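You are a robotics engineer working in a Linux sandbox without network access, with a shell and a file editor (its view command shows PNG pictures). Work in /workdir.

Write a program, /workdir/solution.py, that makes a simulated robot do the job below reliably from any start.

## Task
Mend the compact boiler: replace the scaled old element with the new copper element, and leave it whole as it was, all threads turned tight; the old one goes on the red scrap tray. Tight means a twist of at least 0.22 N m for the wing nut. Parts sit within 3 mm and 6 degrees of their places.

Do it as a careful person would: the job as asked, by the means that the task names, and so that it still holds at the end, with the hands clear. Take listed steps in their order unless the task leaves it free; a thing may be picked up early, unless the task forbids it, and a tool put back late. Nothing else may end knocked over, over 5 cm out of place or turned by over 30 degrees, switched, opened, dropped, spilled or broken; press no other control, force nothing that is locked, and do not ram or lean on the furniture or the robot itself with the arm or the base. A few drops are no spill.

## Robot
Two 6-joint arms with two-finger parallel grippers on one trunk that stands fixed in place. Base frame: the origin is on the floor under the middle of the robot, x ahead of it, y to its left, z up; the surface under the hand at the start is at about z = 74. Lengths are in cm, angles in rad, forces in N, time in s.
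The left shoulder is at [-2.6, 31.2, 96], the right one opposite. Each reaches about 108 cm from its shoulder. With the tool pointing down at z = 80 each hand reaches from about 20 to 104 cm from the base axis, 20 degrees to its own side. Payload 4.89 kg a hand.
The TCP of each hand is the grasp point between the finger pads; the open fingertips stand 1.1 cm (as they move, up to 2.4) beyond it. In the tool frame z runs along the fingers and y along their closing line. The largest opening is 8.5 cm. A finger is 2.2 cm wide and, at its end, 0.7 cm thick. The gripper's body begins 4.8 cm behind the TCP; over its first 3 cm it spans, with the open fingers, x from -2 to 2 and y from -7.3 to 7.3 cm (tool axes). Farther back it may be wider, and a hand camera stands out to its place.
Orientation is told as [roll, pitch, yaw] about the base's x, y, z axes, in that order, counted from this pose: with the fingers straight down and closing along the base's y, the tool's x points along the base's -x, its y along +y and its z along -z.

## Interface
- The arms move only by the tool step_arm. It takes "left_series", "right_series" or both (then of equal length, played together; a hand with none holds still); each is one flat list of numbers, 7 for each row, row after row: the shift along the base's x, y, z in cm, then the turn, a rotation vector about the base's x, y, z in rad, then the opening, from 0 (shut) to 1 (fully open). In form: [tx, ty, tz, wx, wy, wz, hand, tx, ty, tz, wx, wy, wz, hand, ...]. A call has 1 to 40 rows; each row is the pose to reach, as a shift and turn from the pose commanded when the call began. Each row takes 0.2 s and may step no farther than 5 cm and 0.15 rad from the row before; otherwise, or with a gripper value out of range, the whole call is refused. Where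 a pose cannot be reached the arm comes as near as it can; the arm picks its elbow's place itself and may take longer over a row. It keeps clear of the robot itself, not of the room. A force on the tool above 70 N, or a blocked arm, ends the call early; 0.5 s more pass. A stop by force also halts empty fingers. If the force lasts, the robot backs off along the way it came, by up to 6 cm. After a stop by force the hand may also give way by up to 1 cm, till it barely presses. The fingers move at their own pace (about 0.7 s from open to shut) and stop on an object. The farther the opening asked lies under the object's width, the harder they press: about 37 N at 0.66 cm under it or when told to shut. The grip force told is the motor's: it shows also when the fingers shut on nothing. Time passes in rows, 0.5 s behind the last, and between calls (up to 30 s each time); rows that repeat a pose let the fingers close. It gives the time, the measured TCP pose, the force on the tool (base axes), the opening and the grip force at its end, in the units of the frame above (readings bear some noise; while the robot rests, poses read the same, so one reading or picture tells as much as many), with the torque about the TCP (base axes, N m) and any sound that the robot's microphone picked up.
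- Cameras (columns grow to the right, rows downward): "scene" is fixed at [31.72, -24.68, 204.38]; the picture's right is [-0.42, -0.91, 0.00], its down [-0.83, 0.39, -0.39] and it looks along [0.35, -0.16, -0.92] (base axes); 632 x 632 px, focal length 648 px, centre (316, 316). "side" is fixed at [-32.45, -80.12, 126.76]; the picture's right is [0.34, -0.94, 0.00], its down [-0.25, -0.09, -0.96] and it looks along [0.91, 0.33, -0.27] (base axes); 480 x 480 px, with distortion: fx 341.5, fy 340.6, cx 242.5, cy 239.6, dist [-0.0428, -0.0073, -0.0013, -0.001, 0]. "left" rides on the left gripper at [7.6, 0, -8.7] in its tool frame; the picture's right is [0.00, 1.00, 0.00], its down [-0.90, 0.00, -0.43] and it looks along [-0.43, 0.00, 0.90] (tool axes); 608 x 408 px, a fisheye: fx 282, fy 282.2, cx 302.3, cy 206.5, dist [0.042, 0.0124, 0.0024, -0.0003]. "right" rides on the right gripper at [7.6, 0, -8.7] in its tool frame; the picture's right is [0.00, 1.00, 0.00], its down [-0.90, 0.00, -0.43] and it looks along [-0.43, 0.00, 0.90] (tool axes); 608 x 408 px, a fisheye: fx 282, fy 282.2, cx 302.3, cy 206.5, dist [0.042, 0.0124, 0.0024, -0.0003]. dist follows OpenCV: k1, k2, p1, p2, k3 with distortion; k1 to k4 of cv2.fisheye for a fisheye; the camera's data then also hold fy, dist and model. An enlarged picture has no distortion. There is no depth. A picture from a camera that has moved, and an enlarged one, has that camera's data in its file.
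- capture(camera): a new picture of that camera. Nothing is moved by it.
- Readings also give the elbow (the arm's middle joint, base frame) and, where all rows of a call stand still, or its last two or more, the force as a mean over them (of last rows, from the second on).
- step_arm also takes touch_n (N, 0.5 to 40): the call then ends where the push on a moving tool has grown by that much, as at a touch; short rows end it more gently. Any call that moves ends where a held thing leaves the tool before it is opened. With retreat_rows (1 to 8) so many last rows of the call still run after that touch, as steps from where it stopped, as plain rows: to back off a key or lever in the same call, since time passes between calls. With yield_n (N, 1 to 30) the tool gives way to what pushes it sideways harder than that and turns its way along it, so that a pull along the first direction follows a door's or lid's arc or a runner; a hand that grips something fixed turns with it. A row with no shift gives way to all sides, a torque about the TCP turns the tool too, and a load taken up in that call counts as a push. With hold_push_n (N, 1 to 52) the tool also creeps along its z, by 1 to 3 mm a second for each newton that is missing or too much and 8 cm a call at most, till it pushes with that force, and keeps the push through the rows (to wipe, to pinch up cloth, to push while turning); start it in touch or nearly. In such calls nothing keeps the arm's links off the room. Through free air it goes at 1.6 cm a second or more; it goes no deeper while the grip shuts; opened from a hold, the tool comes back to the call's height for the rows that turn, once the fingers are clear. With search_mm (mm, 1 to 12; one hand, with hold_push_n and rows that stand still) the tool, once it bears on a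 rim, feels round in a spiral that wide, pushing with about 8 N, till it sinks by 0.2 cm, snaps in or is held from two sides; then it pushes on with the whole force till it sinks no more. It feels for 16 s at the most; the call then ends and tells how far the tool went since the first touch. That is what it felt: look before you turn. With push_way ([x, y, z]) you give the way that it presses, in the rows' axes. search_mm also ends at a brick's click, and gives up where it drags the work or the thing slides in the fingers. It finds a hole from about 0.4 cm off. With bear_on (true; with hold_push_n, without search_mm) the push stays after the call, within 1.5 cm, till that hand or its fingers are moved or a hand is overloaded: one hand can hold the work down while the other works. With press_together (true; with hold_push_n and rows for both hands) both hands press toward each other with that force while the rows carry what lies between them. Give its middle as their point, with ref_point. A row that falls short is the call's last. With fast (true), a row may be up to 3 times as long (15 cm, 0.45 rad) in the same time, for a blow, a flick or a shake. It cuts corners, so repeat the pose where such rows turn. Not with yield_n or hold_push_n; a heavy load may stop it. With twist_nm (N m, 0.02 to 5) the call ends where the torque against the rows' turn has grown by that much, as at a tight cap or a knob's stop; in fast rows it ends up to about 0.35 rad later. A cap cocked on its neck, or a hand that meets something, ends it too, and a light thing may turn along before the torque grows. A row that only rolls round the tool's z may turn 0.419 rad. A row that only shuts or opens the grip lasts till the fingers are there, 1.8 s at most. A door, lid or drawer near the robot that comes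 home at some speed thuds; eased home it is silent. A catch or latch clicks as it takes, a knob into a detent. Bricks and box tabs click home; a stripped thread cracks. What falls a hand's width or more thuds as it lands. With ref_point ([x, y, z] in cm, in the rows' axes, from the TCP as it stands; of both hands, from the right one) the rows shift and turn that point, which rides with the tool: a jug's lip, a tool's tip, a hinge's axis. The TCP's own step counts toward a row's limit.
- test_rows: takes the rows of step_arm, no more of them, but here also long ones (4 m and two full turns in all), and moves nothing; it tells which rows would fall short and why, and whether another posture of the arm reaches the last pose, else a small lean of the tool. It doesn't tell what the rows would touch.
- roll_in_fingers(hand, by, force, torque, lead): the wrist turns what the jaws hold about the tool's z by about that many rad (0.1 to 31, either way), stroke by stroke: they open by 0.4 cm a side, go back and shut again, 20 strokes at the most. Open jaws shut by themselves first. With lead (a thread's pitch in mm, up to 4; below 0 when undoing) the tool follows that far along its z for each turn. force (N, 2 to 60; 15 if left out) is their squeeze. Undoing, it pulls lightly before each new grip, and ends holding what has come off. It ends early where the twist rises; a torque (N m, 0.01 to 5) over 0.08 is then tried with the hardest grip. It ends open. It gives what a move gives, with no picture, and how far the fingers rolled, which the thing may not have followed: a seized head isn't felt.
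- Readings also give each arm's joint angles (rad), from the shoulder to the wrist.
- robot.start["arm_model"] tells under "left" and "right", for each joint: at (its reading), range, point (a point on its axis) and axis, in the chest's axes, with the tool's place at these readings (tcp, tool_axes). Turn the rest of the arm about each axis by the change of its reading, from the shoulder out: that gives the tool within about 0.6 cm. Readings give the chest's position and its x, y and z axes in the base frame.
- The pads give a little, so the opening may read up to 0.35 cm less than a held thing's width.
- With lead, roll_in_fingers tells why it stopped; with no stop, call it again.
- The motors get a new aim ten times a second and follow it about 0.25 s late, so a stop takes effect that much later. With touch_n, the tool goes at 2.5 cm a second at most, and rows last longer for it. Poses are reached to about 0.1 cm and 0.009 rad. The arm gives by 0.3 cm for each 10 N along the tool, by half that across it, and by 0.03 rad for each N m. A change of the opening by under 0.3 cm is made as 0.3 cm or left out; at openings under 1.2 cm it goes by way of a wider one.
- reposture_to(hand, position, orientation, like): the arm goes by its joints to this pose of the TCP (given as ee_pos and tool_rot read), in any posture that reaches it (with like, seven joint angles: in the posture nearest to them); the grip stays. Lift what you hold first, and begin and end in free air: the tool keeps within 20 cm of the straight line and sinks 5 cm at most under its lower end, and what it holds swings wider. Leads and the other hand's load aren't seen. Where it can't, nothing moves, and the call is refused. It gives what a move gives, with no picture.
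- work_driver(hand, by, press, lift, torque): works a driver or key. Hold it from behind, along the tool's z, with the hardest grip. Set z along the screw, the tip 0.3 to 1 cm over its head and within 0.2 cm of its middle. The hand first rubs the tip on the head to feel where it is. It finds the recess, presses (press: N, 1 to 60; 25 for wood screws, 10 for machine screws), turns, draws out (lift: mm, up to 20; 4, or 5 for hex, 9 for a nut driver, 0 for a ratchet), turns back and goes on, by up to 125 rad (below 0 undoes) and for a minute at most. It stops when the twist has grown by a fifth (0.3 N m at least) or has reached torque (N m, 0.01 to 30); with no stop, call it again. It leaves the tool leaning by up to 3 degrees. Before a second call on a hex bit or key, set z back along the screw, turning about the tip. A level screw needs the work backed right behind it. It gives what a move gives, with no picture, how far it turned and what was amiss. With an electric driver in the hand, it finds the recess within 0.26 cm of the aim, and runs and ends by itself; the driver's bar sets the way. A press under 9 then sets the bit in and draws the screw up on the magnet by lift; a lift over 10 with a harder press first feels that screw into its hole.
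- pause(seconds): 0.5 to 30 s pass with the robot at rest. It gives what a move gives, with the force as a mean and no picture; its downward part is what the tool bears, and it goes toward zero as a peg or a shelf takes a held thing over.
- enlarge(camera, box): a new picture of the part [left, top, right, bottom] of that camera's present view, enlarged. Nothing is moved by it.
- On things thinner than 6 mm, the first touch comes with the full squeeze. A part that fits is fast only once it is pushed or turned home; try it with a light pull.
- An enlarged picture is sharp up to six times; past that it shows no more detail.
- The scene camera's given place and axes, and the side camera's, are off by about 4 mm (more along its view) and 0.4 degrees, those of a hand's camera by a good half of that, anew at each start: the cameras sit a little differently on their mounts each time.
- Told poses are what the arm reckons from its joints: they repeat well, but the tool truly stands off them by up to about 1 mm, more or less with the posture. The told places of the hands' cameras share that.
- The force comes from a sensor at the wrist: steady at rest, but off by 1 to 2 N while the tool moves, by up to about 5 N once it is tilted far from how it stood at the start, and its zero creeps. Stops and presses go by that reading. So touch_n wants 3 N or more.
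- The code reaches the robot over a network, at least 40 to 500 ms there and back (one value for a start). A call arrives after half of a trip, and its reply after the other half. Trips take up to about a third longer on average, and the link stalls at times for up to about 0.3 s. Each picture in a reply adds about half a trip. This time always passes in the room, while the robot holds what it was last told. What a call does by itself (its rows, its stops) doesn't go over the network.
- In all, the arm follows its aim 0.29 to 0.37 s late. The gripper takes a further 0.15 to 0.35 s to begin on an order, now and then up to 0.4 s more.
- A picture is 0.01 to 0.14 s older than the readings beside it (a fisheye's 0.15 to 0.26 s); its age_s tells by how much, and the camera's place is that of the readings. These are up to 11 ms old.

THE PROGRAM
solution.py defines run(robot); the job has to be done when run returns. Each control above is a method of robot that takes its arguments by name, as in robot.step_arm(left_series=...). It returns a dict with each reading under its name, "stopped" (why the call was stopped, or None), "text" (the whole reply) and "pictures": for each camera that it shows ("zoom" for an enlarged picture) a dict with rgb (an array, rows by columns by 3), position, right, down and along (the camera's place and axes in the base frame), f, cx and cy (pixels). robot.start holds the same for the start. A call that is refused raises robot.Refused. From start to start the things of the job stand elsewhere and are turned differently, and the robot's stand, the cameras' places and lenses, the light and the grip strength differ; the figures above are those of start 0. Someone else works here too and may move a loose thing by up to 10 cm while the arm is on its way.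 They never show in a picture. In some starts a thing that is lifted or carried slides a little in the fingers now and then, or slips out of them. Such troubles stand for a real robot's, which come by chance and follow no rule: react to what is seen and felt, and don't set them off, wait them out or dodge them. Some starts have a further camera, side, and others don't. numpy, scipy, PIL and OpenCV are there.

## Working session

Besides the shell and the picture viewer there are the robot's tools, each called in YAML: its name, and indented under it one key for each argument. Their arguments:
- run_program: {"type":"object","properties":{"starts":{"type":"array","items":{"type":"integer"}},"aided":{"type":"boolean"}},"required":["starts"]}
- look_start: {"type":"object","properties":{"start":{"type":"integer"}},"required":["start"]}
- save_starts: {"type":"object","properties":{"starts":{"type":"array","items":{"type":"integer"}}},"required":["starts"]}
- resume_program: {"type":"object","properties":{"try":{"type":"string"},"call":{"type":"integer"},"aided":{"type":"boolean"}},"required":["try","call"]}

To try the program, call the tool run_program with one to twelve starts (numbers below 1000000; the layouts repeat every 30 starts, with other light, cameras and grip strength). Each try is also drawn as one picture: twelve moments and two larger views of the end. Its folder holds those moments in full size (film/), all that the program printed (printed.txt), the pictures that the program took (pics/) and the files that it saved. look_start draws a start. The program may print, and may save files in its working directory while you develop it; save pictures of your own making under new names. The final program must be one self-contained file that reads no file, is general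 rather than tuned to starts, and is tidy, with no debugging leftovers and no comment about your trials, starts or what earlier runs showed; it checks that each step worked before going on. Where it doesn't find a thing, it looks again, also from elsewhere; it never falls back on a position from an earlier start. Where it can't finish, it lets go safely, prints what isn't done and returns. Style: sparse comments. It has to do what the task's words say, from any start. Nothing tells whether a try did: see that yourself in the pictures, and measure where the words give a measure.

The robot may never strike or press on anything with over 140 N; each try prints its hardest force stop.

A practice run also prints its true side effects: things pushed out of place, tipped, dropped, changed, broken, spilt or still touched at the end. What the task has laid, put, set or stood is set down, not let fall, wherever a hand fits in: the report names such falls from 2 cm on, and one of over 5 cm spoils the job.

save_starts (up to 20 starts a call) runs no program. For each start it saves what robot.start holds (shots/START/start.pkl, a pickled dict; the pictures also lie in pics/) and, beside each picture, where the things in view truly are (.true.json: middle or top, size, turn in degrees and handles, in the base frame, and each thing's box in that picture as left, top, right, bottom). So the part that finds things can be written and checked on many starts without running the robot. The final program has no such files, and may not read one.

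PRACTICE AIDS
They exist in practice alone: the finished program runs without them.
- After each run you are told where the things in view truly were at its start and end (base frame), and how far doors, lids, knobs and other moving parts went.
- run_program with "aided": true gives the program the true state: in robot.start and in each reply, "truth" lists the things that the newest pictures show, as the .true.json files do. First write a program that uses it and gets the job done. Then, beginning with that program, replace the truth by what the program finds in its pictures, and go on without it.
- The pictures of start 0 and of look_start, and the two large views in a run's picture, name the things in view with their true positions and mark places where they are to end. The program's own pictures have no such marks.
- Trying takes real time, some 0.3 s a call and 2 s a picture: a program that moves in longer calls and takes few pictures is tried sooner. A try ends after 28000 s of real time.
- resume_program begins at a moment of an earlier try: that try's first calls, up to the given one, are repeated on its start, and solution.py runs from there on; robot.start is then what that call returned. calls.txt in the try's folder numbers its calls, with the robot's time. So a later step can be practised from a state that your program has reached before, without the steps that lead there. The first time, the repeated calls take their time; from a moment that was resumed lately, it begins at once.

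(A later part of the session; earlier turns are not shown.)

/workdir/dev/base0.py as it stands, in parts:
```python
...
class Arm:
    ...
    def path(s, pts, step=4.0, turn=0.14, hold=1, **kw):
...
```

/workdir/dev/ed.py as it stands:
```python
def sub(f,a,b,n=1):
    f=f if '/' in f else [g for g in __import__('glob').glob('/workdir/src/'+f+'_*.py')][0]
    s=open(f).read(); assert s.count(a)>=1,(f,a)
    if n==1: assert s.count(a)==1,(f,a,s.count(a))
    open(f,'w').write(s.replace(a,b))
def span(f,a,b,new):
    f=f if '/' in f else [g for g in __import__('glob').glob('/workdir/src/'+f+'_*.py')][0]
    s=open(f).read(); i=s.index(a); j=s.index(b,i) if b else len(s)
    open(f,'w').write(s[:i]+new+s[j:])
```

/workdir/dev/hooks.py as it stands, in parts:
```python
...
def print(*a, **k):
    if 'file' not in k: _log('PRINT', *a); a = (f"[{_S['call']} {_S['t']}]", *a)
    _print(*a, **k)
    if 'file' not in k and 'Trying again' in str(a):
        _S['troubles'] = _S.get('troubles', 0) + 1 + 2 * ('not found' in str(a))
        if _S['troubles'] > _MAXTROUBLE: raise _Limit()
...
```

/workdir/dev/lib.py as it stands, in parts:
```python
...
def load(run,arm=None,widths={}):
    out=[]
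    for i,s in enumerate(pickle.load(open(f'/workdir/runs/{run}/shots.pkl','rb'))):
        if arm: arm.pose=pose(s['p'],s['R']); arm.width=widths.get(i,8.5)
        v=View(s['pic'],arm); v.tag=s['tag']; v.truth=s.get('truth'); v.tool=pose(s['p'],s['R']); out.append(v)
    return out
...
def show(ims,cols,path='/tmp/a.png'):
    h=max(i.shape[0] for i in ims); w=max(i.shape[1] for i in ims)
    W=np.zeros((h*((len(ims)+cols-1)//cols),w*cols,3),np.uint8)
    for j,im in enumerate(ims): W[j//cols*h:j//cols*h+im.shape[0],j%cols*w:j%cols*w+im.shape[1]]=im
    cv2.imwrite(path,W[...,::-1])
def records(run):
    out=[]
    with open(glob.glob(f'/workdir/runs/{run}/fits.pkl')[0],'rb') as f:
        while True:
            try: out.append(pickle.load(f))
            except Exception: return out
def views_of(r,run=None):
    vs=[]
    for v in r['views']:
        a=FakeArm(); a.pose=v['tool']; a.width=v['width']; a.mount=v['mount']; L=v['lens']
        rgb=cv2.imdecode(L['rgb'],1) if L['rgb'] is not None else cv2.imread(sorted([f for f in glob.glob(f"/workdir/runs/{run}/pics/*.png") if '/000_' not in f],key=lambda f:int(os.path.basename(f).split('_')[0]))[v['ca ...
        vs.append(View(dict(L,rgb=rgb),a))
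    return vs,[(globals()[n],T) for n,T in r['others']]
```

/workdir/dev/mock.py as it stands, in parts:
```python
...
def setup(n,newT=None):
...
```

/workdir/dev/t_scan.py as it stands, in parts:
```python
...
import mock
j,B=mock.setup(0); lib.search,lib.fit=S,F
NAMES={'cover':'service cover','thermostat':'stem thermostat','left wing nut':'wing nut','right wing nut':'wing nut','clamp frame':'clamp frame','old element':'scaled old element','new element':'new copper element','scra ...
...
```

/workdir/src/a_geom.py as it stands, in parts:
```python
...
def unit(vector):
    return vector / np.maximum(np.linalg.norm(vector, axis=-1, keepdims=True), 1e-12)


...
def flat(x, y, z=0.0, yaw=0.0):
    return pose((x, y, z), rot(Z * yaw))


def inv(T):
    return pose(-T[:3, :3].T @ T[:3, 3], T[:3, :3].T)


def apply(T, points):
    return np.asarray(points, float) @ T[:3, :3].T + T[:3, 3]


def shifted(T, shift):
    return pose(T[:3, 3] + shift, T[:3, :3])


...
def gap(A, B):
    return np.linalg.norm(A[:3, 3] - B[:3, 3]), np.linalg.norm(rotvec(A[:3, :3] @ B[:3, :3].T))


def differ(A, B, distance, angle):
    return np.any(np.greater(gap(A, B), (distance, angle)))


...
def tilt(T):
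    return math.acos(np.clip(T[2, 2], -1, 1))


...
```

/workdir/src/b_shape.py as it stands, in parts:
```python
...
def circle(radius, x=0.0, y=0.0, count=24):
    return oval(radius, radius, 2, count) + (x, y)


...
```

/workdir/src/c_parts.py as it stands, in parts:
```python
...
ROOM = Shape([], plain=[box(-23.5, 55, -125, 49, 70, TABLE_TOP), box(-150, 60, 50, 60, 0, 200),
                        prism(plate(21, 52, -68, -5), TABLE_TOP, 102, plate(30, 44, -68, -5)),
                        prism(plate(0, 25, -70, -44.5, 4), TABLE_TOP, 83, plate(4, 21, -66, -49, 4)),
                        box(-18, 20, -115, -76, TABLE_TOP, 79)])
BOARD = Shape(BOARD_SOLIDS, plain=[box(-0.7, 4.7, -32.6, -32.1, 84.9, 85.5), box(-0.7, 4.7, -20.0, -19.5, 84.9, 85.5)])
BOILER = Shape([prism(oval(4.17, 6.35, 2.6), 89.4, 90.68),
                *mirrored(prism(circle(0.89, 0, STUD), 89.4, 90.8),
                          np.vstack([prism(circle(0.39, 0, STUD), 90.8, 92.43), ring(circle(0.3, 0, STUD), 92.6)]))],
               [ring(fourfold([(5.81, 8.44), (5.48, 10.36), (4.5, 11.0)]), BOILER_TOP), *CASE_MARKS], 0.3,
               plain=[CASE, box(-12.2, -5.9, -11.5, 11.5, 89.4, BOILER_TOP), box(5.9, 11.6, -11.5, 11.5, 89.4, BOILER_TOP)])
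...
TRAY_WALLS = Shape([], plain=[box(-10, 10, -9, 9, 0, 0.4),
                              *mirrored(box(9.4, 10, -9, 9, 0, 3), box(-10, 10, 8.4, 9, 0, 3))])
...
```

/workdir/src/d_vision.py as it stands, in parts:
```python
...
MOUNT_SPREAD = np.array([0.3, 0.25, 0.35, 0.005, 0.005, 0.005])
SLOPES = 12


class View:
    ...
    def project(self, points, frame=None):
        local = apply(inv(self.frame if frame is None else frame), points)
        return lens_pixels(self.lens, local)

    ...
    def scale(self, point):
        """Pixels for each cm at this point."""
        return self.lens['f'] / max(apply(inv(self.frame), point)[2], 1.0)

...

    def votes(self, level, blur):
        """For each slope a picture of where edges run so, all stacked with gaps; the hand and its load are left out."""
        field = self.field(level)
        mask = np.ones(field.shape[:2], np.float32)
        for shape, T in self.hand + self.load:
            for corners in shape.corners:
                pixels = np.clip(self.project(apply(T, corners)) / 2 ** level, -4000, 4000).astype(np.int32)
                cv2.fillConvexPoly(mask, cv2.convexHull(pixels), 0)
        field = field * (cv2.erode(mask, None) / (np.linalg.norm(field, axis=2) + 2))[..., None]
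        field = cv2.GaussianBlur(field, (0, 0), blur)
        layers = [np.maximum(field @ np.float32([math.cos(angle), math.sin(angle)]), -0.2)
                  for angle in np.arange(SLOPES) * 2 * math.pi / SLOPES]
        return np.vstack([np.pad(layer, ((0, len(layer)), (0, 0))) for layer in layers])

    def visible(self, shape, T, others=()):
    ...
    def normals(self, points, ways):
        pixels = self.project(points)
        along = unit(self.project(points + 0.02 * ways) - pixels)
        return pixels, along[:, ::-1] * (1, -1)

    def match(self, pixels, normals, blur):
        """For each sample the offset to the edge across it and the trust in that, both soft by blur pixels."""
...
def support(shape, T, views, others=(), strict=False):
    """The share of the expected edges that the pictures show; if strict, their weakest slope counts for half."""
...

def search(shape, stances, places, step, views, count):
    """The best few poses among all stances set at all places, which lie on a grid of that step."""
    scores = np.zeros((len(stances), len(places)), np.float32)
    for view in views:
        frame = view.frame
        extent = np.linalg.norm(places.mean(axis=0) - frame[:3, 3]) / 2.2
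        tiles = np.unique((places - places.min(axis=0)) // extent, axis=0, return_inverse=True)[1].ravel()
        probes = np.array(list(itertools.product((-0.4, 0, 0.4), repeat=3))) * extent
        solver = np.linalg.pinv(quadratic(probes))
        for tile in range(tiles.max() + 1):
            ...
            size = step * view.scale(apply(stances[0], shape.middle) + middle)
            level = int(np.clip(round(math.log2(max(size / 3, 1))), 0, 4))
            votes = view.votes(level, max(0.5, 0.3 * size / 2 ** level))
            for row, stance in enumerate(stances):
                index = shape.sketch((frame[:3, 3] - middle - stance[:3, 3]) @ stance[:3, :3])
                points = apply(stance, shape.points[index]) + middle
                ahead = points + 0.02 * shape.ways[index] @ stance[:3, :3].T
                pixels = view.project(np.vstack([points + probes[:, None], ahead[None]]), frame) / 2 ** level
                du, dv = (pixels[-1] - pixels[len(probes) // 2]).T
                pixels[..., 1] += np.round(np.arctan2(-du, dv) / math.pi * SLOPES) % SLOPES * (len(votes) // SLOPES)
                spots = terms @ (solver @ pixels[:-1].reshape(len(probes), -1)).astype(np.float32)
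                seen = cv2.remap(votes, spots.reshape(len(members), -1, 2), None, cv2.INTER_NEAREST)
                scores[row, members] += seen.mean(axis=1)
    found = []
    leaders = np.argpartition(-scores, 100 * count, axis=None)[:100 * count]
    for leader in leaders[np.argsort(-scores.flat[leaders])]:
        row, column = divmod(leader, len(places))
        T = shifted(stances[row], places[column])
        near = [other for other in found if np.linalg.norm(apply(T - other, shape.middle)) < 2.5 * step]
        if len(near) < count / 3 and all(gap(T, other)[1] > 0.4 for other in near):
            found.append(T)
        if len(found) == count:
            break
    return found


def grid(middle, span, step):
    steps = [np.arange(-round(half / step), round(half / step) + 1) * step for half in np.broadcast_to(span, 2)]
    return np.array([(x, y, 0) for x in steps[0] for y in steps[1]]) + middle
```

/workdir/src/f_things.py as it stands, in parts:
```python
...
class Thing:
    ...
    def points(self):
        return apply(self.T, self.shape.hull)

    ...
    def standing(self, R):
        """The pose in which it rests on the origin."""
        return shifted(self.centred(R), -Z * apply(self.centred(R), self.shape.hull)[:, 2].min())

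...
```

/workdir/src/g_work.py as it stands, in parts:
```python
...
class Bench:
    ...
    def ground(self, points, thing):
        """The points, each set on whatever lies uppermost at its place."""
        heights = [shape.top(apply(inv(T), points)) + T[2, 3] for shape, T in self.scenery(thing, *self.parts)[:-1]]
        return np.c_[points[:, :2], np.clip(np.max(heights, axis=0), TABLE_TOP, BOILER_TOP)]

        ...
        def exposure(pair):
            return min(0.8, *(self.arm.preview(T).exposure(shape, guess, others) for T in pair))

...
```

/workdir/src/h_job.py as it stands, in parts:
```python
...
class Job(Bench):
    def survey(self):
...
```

```bash
cd /workdir && sed -i 's/^j,B=mock.setup(0); /j,B=mock.setup(0); j.survey(); /' dev/t_scan.py && export OMP_NUM_THREADS=1 OPENBLAS_NUM_THREADS=1 && { python dev/t_scan.py /tmp/c1.pkl 017_start7 & time python dev/t_scan.py /tmp/c2.pkl 014_start0 015_start31 015_start34 016_start7 016_start13 016_start32; wait; } ; cat > dev/t_score.py <<'E'
import sys,time; sys.path.insert(0,'dev')
import lib; from lib import *
def feats(shape,T,view,others):
    index=view.visible(shape,T,others)
    if not len(index): return np.zeros(4)
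    px,n=view.normals(apply(T,shape.points[index]),shape.ways[index]@T[:3,:3].T); sc=view.scale(apply(T,shape.middle))
    trust=view.match(px,n,max(1.0,0.035*sc))[1]; out=[]
    d=np.linalg.norm(px[:,None]-px,axis=-1); size=shape.radius*sc/12
    crowd=np.exp(-.5*(d/size)**2)*(n@n.T)**2@shape.weights[index]
    for L in shape.weights[index],shape.weights[index]/crowd*np.median(crowd):
        sl=(n@circle(1,count=16).T)**4*L[:,None]
        out+=[trust@L/(L.sum()+5),(trust@sl/(sl.sum(0)+2)).min()]
    return np.array(out)
rows=[]
for f in '/tmp/c2.pkl','/tmp/c1.pkl':
    for run,r,c in pickle.load(open(f,'rb')):
        vs,oth=views_of(r,run); sh=globals()[r['shape']]; L=[]
        for T,s,lab in c:
            k=s/max(support(sh,T,vs,oth,True),1e-6); L.append((lab,k*feats(sh,T,vs[0],oth),tilt(T),vs[0].exposure(sh,T,oth)))
        rows.append((run,r['call'],r['shape'],L))
pickle.dump(rows,open('/tmp/rows.pkl','wb'))
E
python dev/t_score.py; cat > /tmp/s.py <<'E'
import pickle,numpy as np
V=[lambda f,e:(f[0]+f[1])/2,lambda f,e:f[1],lambda f,e:(f[2]+f[3])/2,lambda f,e:(f[2]*f[3])**.5,lambda f,e:(f[0]*f[1])**.5*min(1,e/.6)**.5]
for run,call,sh,L in pickle.load(open('/tmp/rows.pkl','rb')):
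    print(f'{run:12s}{call:4d} {sh:11s}',' | '.join(' '.join(f"{max([v(f,e) for l,f,t,e in L if l==k],default=0):.2f}"[1:] for k in('true','near','false')) for v in V))
E
python /tmp/s.py
```

```text
014_start0    11 ELEMENT     .58 .31 .28 | .54 .25 .26 | .58 .31 .26 | .58 .31 .26 | .58 .31 .28
014_start0    50 THERMOSTAT  .69 .67 .39 | .63 .61 .34 | .72 .63 .34 | .72 .62 .33 | .69 .67 .38
014_start0    69 THERMOSTAT  .63 .49 .48 | .57 .40 .39 | .65 .36 .38 | .65 .36 .36 | .63 .49 .47
014_start0   117 NUT         .00 .00 .28 | .00 .00 .15 | .00 .00 .23 | .00 .00 .22 | .00 .00 .25
014_start0   149 NUT         .74 .47 .42 | .72 .46 .39 | .75 .48 .47 | .75 .48 .47 | .74 .47 .42
014_start0   181 NUT         .75 .55 .25 | .71 .46 .17 | .76 .56 .23 | .76 .55 .20 | .75 .54 .24
014_start0   214 THERMOSTAT  .00 .00 .33 | .00 .00 .29 | .00 .00 .31 | .00 .00 .31 | .00 .00 .31
014_start0   220 THERMOSTAT  .00 .00 .41 | .00 .00 .38 | .00 .00 .39 | .00 .00 .39 | .00 .00 .41
014_start0   226 THERMOSTAT  .00 .00 .43 | .00 .00 .40 | .00 .00 .41 | .00 .00 .41 | .00 .00 .30
014_start0   232 THERMOSTAT  .00 .00 .33 | .00 .00 .23 | .00 .00 .27 | .00 .00 .26 | .00 .00 .32
014_start0   238 THERMOSTAT  .00 .00 .41 | .00 .00 .37 | .00 .00 .37 | .00 .00 .37 | .00 .00 .40
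014_start0   244 THERMOSTAT  .00 .00 .34 | .00 .00 .32 | .00 .00 .32 | .00 .00 .32 | .00 .00 .34
014_start0   246 THERMOSTAT  .00 .00 .29 | .00 .00 .24 | .00 .00 .24 | .00 .00 .24 | .00 .00 .28
014_start0   253 COVER       .00 .00 .46 | .00 .00 .41 | .00 .00 .46 | .00 .00 .45 | .00 .00 .46
014_start0   259 THERMOSTAT  .00 .00 .36 | .00 .00 .33 | .00 .00 .38 | .00 .00 .38 | .00 .00 .33
015_start31   11 ELEMENT     .53 .40 .39 | .50 .38 .34 | .53 .40 .39 | .52 .40 .38 | .53 .40 .23
015_start31  150 ELEMENT     .49 .41 .37 | .46 .37 .35 | .49 .40 .36 | .48 .40 .36 | .49 .41 .37
015_start34   11 ELEMENT     .00 .47 .31 | .00 .45 .30 | .00 .44 .25 | .00 .44 .24 | .00 .47 .29
015_start34   13 ELEMENT     .53 .40 .37 | .51 .36 .31 | .52 .39 .34 | .52 .39 .33 | .53 .40 .36
016_start7    32 ELEMENT     .58 .00 .34 | .55 .00 .25 | .57 .00 .30 | .57 .00 .29 | .58 .00 .33
016_start7   164 ELEMENT     .54 .38 .19 | .46 .34 .15 | .49 .33 .18 | .49 .32 .17 | .53 .37 .19
016_start7   171 ELEMENT     .54 .31 .31 | .49 .26 .30 | .50 .27 .28 | .50 .26 .28 | .54 .30 .31
016_start13   32 ELEMENT     .68 .56 .26 | .64 .52 .22 | .68 .54 .22 | .68 .54 .22 | .68 .55 .26
016_start13  164 ELEMENT     .49 .31 .34 | .44 .29 .31 | .46 .31 .34 | .45 .31 .33 | .48 .31 .34
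016_start13  276 NUT         .73 .00 .49 | .72 .00 .45 | .72 .00 .48 | .72 .00 .47 | .73 .00 .37
016_start13  282 NUT         .70 .49 .37 | .65 .49 .28 | .70 .48 .32 | .70 .48 .31 | .70 .49 .36
016_start13  404 TRAY        .50 .53 .41 | .49 .52 .37 | .50 .52 .41 | .50 .52 .41 | .50 .49 .41
016_start13  410 TRAY        .56 .49 .48 | .56 .45 .46 | .57 .50 .46 | .57 .50 .46 | .56 .49 .47
016_start13  412 TRAY        .59 .50 .46 | .57 .49 .41 | .59 .47 .44 | .59 .47 .44 | .59 .45 .46
016_start13  418 TRAY        .38 .54 .33 | .32 .53 .30 | .38 .53 .34 | .37 .53 .33 | .37 .47 .33
016_start32   40 ELEMENT     .50 .26 .27 | .42 .25 .23 | .48 .24 .26 | .48 .23 .25 | .49 .26 .27
017_start7     9 ELEMENT     .54 .40 .31 | .47 .35 .28 | .50 .36 .29 | .49 .35 .29 | .54 .40 .30
017_start7    28 ELEMENT     .49 .19 .32 | .47 .18 .31 | .47 .17 .27 | .47 .17 .27 | .49 .19 .32
017_start7    61 NUT         .00 .00 .34 | .00 .00 .32 | .00 .00 .33 | .00 .00 .33 | .00 .00 .27
017_start7    67 NUT         .00 .00 .45 | .00 .00 .43 | .00 .00 .41 | .00 .00 .40 | .00 .00 .45
017_start7    69 NUT         .00 .00 .47 | .00 .00 .38 | .00 .00 .35 | .00 .00 .34 | .00 .00 .42
017_start7    75 NUT         .00 .00 .57 | .00 .00 .40 | .00 .00 .40 | .00 .00 .38 | .00 .00 .54
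017_start7    81 FRAME       .00 .00 .56 | .00 .00 .28 | .00 .00 .56 | .00 .00 .51 | .00 .00 .44
017_start7    87 FRAME       .00 .00 .42 | .00 .00 .24 | .00 .00 .36 | .00 .00 .35 | .00 .00 .38
017_start7    93 FRAME       .00 .00 .30 | .00 .00 .24 | .00 .00 .25 | .00 .00 .25 | .00 .00 .27
017_start7   131 ELEMENT     .53 .43 .28 | .50 .39 .24 | .50 .40 .26 | .50 .39 .26 | .53 .43 .27
017_start7   150 ELEMENT     .56 .35 .28 | .55 .32 .27 | .56 .35 .24 | .56 .35 .22 | .56 .35 .28
017_start7   167 ELEMENT     .00 .00 .36 | .00 .00 .32 | .00 .00 .31 | .00 .00 .31 | .00 .00 .36
017_start7   209 ELEMENT     .52 .42 .24 | .50 .39 .18 | .47 .37 .20 | .47 .37 .19 | .52 .42 .22
017_start7   229 ELEMENT     .54 .38 .29 | .52 .33 .25 | .55 .35 .29 | .55 .35 .29 | .54 .38 .29
017_start7   247 ELEMENT     .00 .39 .27 | .00 .34 .16 | .00 .37 .25 | .00 .37 .24 | .00 .38 .25
017_start7   261 ELEMENT     .61 .41 .31 | .60 .37 .27 | .58 .34 .28 | .58 .34 .28 | .61 .41 .31
017_start7   282 ELEMENT     .46 .29 .28 | .41 .27 .24 | .45 .27 .25 | .45 .27 .24 | .46 .29 .26
017_start7   314 FRAME       .47 .00 .40 | .44 .00 .10 | .50 .00 .29 | .50 .00 .20 | .47 .00 .24
017_start7   320 FRAME       .00 .22 .33 | .00 .17 .21 | .00 .19 .27 | .00 .17 .26 | .00 .22 .25
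017_start7   326 FRAME       .00 .00 .34 | .00 .00 .21 | .00 .00 .23 | .00 .00 .20 | .00 .00 .25
017_start7   332 FRAME       .00 .00 .42 | .00 .00 .22 | .00 .00 .29 | .00 .00 .25 | .00 .00 .37
017_start7   338 FRAME       .00 .00 .32 | .00 .00 .08 | .00 .00 .21 | .00 .00 .14 | .00 .00 .21
017_start7   344 FRAME       .00 .00 .39 | .00 .00 .33 | .00 .00 .37 | .00 .00 .36 | .00 .00 .32
017_start7   350 FRAME       .00 .17 .41 | .00 .11 .27 | .00 .18 .29 | .00 .17 .25 | .00 .16 .39
017_start7   356 FRAME       .00 .00 .51 | .00 .00 .50 | .00 .00 .41 | .00 .00 .41 | .00 .00 .51
017_start7   363 FRAME       .00 .00 .55 | .00 .00 .48 | .00 .00 .55 | .00 .00 .55 | .00 .00 .42
017_start7   369 FRAME       .00 .00 .30 | .00 .00 .20 | .00 .00 .27 | .00 .00 .25 | .00 .00 .28
017_start7   375 FRAME       .00 .00 .43 | .00 .00 .34 | .00 .00 .40 | .00 .00 .39 | .00 .00 .32
real	4m28.987s
user	4m14.431s
sys	0m3.180s
```

```bash
cd /workdir && cat > /tmp/v5.py <<'E'
import sys,time; sys.path.insert(0,'dev')
import lib; from lib import *
ims=[]
for f in '/tmp/c2.pkl','/tmp/c1.pkl':
    for run,r,c in pickle.load(open(f,'rb')):
        if (run[:3],r['call']) in (('014',117),('017',167),('017',350),('017',332),('017',247)) or (run,r['call'])==('015_start34',11):
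            vs,oth=views_of(r,run); sh=globals()[r['shape']]; v=vs[0]; im=(255*(v.rgb/255.)**.8).astype(np.uint8).copy()
            for T,s,lab in c:
                p=v.project(apply(T,sh.middle)); cv2.circle(im,tuple(p.astype(int).tolist()),3,(255,0,0) if tilt(T)<.3 else (0,0,255),-1)
            p=v.project(apply(v.frame,Z*33)); cv2.circle(im,tuple(p.astype(int).tolist()),6,(0,255,0),1)
            ims.append(im); print(run,r['call'],apply(inv(r['board']),apply(v.frame,Z*33)),apply(inv(r['board'])@r['T'],sh.middle))
show(ims,3)
E
python /tmp/v5.py
```

```text
014_start0 117 [-8.268  6.267 83.82 ] [-6.527  5.92  91.223]
015_start34 11 [  2.79  -26.513  76.717] [  4.912 -38.689  81.884]
017_start7 167 [ -8.793 -24.637  77.283] [ -9.984 -23.981  81.131]
017_start7 247 [ -3.234 -10.756  83.657] [ -8.964 -24.083  81.605]
017_start7 332 [-11.184 -10.357  80.726] [-22.638 -12.982  77.945]
017_start7 350 [-11.215 -32.565  76.151] [-23.55  -41.176  83.035]
```

View /tmp/a.png

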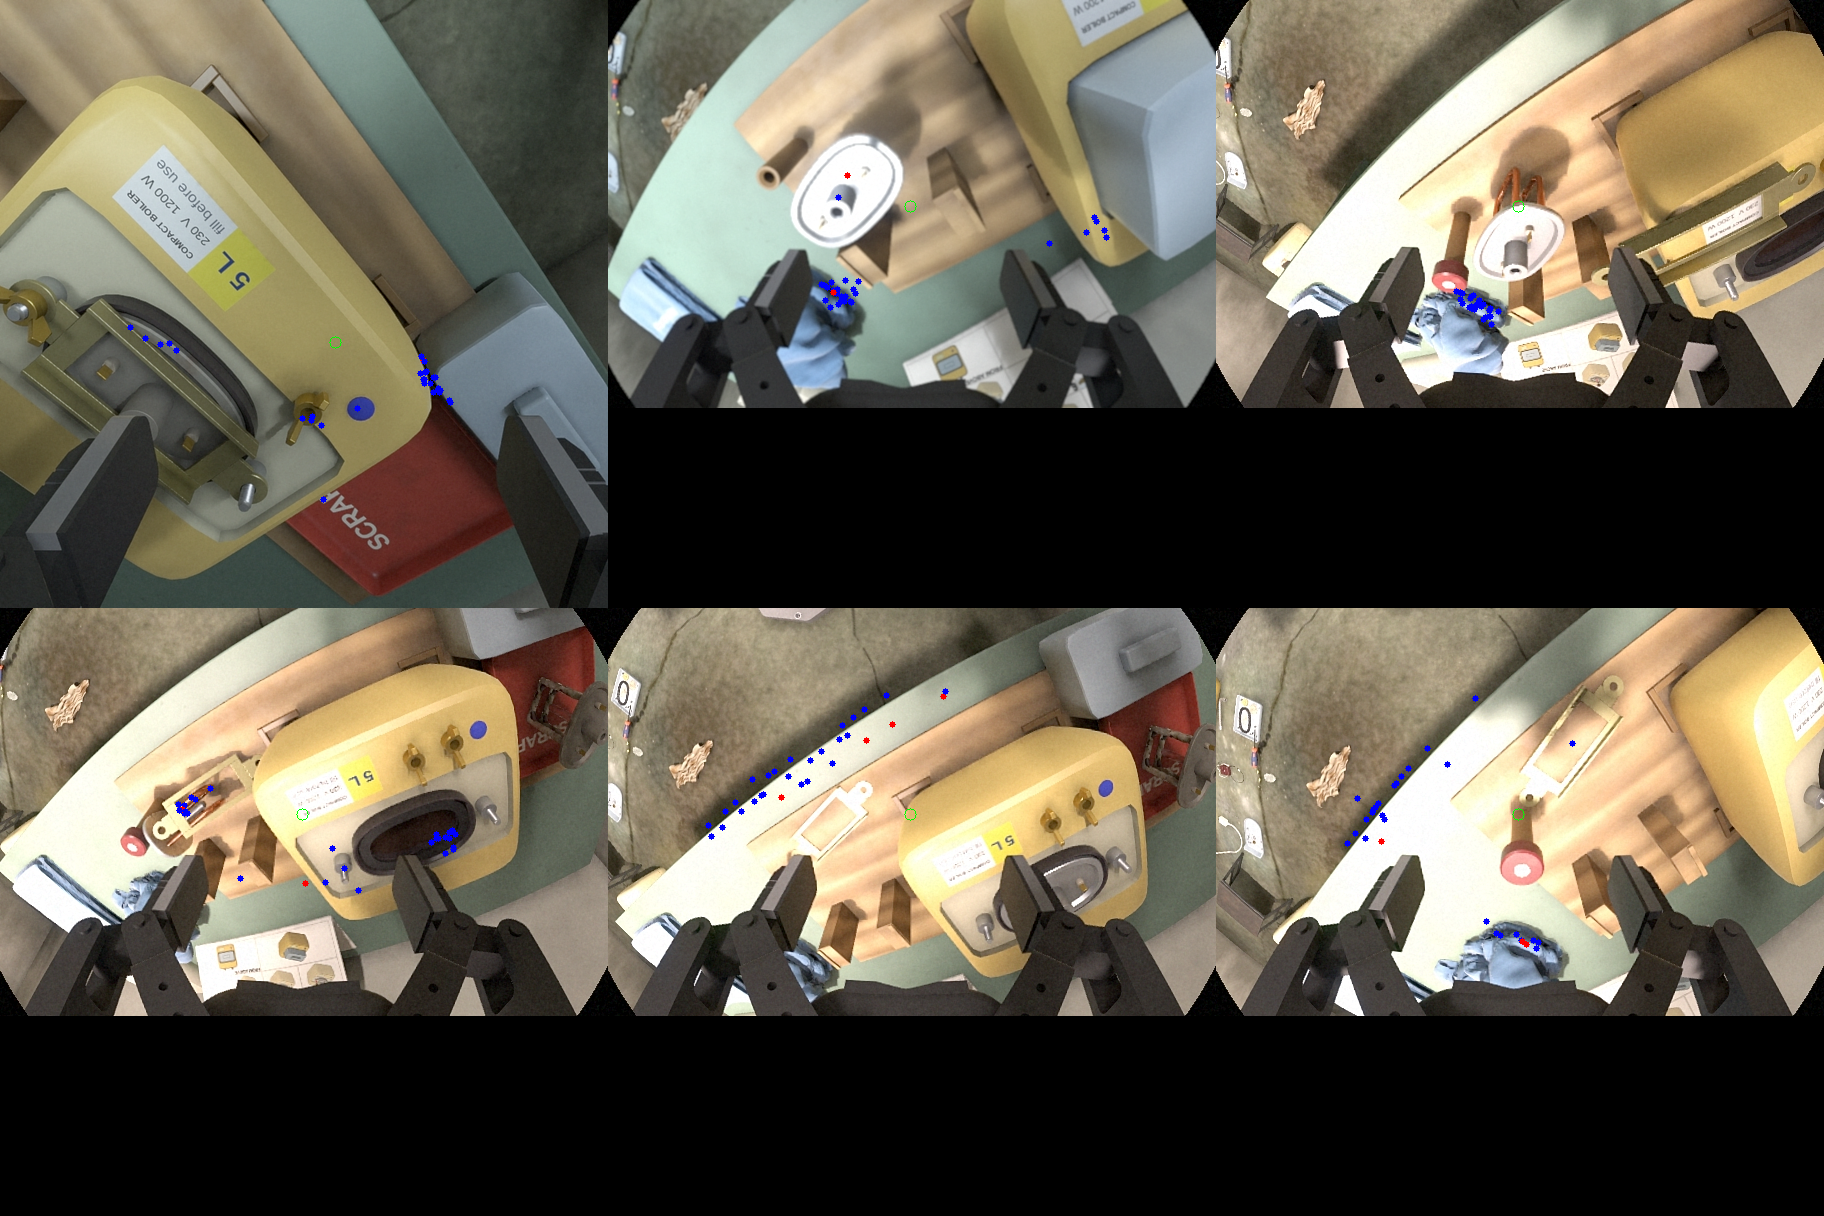

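```bash
cd /workdir && cat > /tmp/e.py <<'E'
from ed import *
sub('d','''    def votes(self, level, blur):
        """For each slope a picture of where edges run so, all stacked with gaps; the hand and its load are left out."""''','''    def votes(self, level, blur):
        """For each slope a picture of where such edges stand out, all stacked with gaps; hand and load are left out."""''')
sub('d',"""        return np.vstack([np.pad(layer, ((0, len(layer)), (0, 0))) for layer in layers])""","""        clutter = CLUTTER * cv2.GaussianBlur(np.mean(layers, axis=0), (0, 0), WIDTH * blur)
        return np.vstack([np.pad(layer - clutter, ((0, len(layer)), (0, 0))) for layer in layers])""")
sub('d',"SLOPES = 12","SLOPES = 12\nCLUTTER, WIDTH, WEAK = 1.0, 4, 1.0")
sub('d',"""                du, dv = (pixels[-1] - pixels[len(probes) // 2]).T
                pixels[..., 1] += np.round(np.arctan2(-du, dv) / math.pi * SLOPES) % SLOPES * (len(votes) // SLOPES)
""","""                along = unit(pixels[-1] - pixels[len(probes) // 2])
                layer = np.round(np.arctan2(-along[:, 0], along[:, 1]) / math.pi * SLOPES) % SLOPES
                pixels[..., 1] += layer * (len(votes) // SLOPES)
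""")
sub('d',"""                scores[row, members] += seen.mean(axis=1)
    found = []
    leaders = np.argpartition(-scores, 100 * count, axis=None)[:100 * count]
    for leader in leaders[np.argsort(-scores.flat[leaders])]:
        row, column = divmod(leader, len(places))
        T = shifted(stances[row], places[column])
        near = [other for other in found if np.linalg.norm(apply(T - other, shape.middle)) < 2.5 * step]
        if len(near) < count / 3 and all(gap(T, other)[1] > 0.4 for other in near):
""","""                slopes = np.float32(circle(1, count=8)[:4] @ along.T) ** 4
                shares = slopes / (slopes.sum(axis=1, keepdims=True) + 4) @ seen.T
                scores[row, members] += shares.mean(axis=0) + WEAK * shares.min(axis=0)
    found = []
    for column in np.argsort(-scores.max(axis=0))[:150 * count]:
        T = shifted(stances[scores[:, column].argmax()], places[column])
        near = [other for other in found if np.linalg.norm(apply(T - other, shape.middle)) < 7 * step]
        if len(near) < crowd and all(differ(T, other, 2.5 * step, 0.4) for other in near):
""")
sub('d','''def search(shape, stances, places, step, views, count):
    """The best few poses among all stances set at all places, which lie on a grid of that step."""''','''def search(shape, stances, places, step, views, count, crowd=3):
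    """So many of the best poses among all stances set at all places, which are at most a step apart."""''')
E
PYTHONPATH=dev python /tmp/e.py; cat > dev/t_rank.py <<'E'
import sys,time; sys.path.insert(0,'dev')
import lib; from lib import *
S,F=lib.search,lib.fit
import mock
j,B=mock.setup(0); j.survey(); lib.search,lib.fit=S,F
V=eval(sys.argv[2])
for run,r,c in pickle.load(open(sys.argv[1],'rb')):
    true=[T for T,s,l in c if l=='true'][:1]
    if (run[:3],r['call']) in (('014',117),('017',167)): true=[r['T']]
    if (run,r['call'])==('015_start34',11): true=[[x for x in records(run) if x['call']==13][0]['T']]
    if run[:3]=='017' and r['call']==314: fr=true
    if run[:3]=='017' and r['call'] in(332,350): true=fr
    if not true or r['shape']=='TRAY': continue
    thing=[p for p in (*j.parts,j.tray) if p.name==r['name']][0]; shape=thing.shape; step=shape.radius/11
    vs,oth=views_of(r,run); v=vs[0]; j.scenery=lambda *a:[o for o in oth if len(a)<7 or o[0] in(BOARD,BOILER,TRAY_WALLS,ROOM)]
    mid=apply(v.frame,Z*33); res=[]; t=time.time()
    for att,size,c in ((thing.usual,max(step/2.5,.2),20),(thing.attitudes,step,30))[:int(sys.argv[3])]:
        st=[thing.standing(R_) for R_ in att]; pl=j.ground(grid(mid,10+shape.radius,size),thing)
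        for lib.CLUTTER,lib.WIDTH,lib.WEAK in V:
            f=search(shape,st,pl,step,vs,c)
            res.append(next((i for i,T in enumerate(f) if np.linalg.norm(apply(T-true[0],shape.middle))<0.25*shape.radius and T[:3,2]@true[0][:3,2]>0.9 and (not thing.period or abs(T[:3,1]@true[0][:3,1])>0.9)),99))
    print(f"{run:12s}{r['call']:4d} {r['shape']:11s} t{tilt(true[0]):.1f}",res,round((time.time()-t)/len(V),1),flush=True)
E
export OMP_NUM_THREADS=1 OPENBLAS_NUM_THREADS=1; V="[(0,4,0),(0,4,1),(1,4,0),(1,4,1),(1,2,1),(1,8,1),(0.6,4,1),(1,4,3)]"; python dev/t_rank.py /tmp/c1.pkl "$V" 1 > /tmp/r1.txt & python dev/t_rank.py /tmp/c2.pkl "$V" 1; wait; cat /tmp/r1.txt
```

```text
014_start0    11 ELEMENT     t0.0 [0, 0, 0, 0, 0, 0, 0, 0] 0.9
014_start0    50 THERMOSTAT  t1.6 [0, 0, 1, 0, 0, 0, 0, 0] 1.3
014_start0    69 THERMOSTAT  t1.5 [0, 0, 0, 0, 0, 0, 0, 0] 1.2
014_start0   117 NUT         t0.0 [5, 5, 0, 0, 0, 1, 1, 0] 1.9
014_start0   149 NUT         t0.0 [0, 0, 0, 0, 0, 0, 0, 0] 1.7
014_start0   181 NUT         t0.0 [0, 0, 0, 0, 0, 0, 0, 0] 1.6
015_start31   11 ELEMENT     t0.0 [0, 0, 0, 0, 0, 0, 0, 0] 0.8
015_start31  150 ELEMENT     t0.0 [0, 0, 0, 0, 0, 0, 0, 0] 0.6
015_start34   11 ELEMENT     t0.0 [2, 0, 0, 0, 0, 0, 0, 0] 0.8
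015_start34   13 ELEMENT     t0.0 [0, 0, 0, 0, 0, 0, 0, 0] 0.9
016_start7    32 ELEMENT     t0.0 [0, 0, 0, 0, 0, 0, 0, 0] 0.9
016_start7   164 ELEMENT     t1.5 [0, 0, 0, 0, 0, 0, 0, 0] 0.9
016_start7   171 ELEMENT     t1.5 [0, 0, 0, 0, 0, 0, 0, 0] 0.9
016_start13   32 ELEMENT     t0.0 [0, 0, 0, 0, 0, 0, 0, 0] 1.2
016_start13  164 ELEMENT     t0.0 [0, 0, 0, 0, 0, 0, 0, 0] 0.9
016_start13  276 NUT         t0.0 [0, 0, 0, 0, 0, 0, 0, 0] 1.6
016_start13  282 NUT         t0.0 [0, 0, 0, 0, 0, 0, 0, 0] 1.5
016_start32   40 ELEMENT     t1.4 [99, 99, 99, 99, 99, 99, 99, 99] 0.7
017_start7     9 ELEMENT     t1.5 [0, 0, 0, 0, 0, 0, 0, 0] 0.9
017_start7    28 ELEMENT     t1.4 [0, 0, 0, 0, 0, 0, 0, 0] 0.6
017_start7   131 ELEMENT     t1.3 [99, 99, 99, 99, 99, 99, 99, 99] 0.8
017_start7   150 ELEMENT     t0.0 [0, 0, 0, 0, 0, 0, 0, 0] 0.7
017_start7   167 ELEMENT     t0.0 [3, 1, 2, 1, 1, 1, 1, 0] 0.8
017_start7   209 ELEMENT     t1.3 [0, 0, 0, 0, 0, 0, 0, 0] 0.7
017_start7   229 ELEMENT     t0.0 [0, 0, 0, 0, 0, 0, 0, 0] 0.9
017_start7   261 ELEMENT     t1.2 [99, 99, 99, 99, 99, 99, 99, 99] 0.9
017_start7   282 ELEMENT     t1.2 [99, 99, 99, 99, 99, 99, 99, 99] 0.9
017_start7   314 FRAME       t0.0 [0, 0, 0, 0, 0, 0, 0, 0] 0.6
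017_start7   332 FRAME       t0.0 [2, 3, 0, 2, 2, 2, 2, 2] 0.5
017_start7   350 FRAME       t0.0 [3, 7, 2, 4, 4, 5, 5, 11] 0.4
```

```bash
cd /workdir && export OMP_NUM_THREADS=1 OPENBLAS_NUM_THREADS=1; V="[(0,4,0),(1,4,0),(1,4,1)]"; python dev/t_rank.py /tmp/c1.pkl "$V" 2 > /tmp/r1.txt & python dev/t_rank.py /tmp/c2.pkl "$V" 2 | grep -v "0, 0, 0\]"; wait; cat /tmp/r1.txt
```

```text
014_start0    11 ELEMENT     t0.0 [0, 0, 0, 0, 0, 1] 8.5
014_start0    50 THERMOSTAT  t1.6 [0, 1, 0, 0, 3, 1] 2.7
014_start0   117 NUT         t0.0 [5, 0, 0, 27, 13, 4] 15.6
015_start31  150 ELEMENT     t0.0 [0, 0, 0, 4, 6, 99] 5.8
015_start34   11 ELEMENT     t0.0 [2, 0, 0, 18, 8, 1] 6.0
015_start34   13 ELEMENT     t0.0 [0, 0, 0, 5, 99, 1] 5.7
016_start7   171 ELEMENT     t1.5 [0, 0, 0, 0, 0, 99] 5.1
016_start13  164 ELEMENT     t0.0 [0, 0, 0, 0, 0, 1] 6.2
016_start32   40 ELEMENT     t1.4 [99, 99, 99, 1, 1, 99] 5.7
017_start7     9 ELEMENT     t1.5 [0, 0, 0, 0, 0, 1] 7.3
017_start7    28 ELEMENT     t1.4 [0, 0, 0, 1, 1, 0] 4.6
017_start7   131 ELEMENT     t1.3 [99, 99, 99, 0, 0, 1] 7.2
017_start7   150 ELEMENT     t0.0 [0, 0, 0, 2, 2, 2] 6.7
017_start7   167 ELEMENT     t0.0 [3, 2, 1, 15, 9, 10] 6.6
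017_start7   209 ELEMENT     t1.3 [0, 0, 0, 0, 0, 0] 5.5
017_start7   229 ELEMENT     t0.0 [0, 0, 0, 2, 2, 2] 6.7
017_start7   261 ELEMENT     t1.2 [99, 99, 99, 0, 0, 0] 6.8
017_start7   282 ELEMENT     t1.2 [99, 99, 99, 3, 1, 0] 7.5
017_start7   314 FRAME       t0.0 [0, 0, 0, 99, 99, 3] 7.6
017_start7   332 FRAME       t0.0 [2, 0, 2, 99, 99, 99] 6.3
017_start7   350 FRAME       t0.0 [3, 2, 3, 99, 99, 99] 4.5
```

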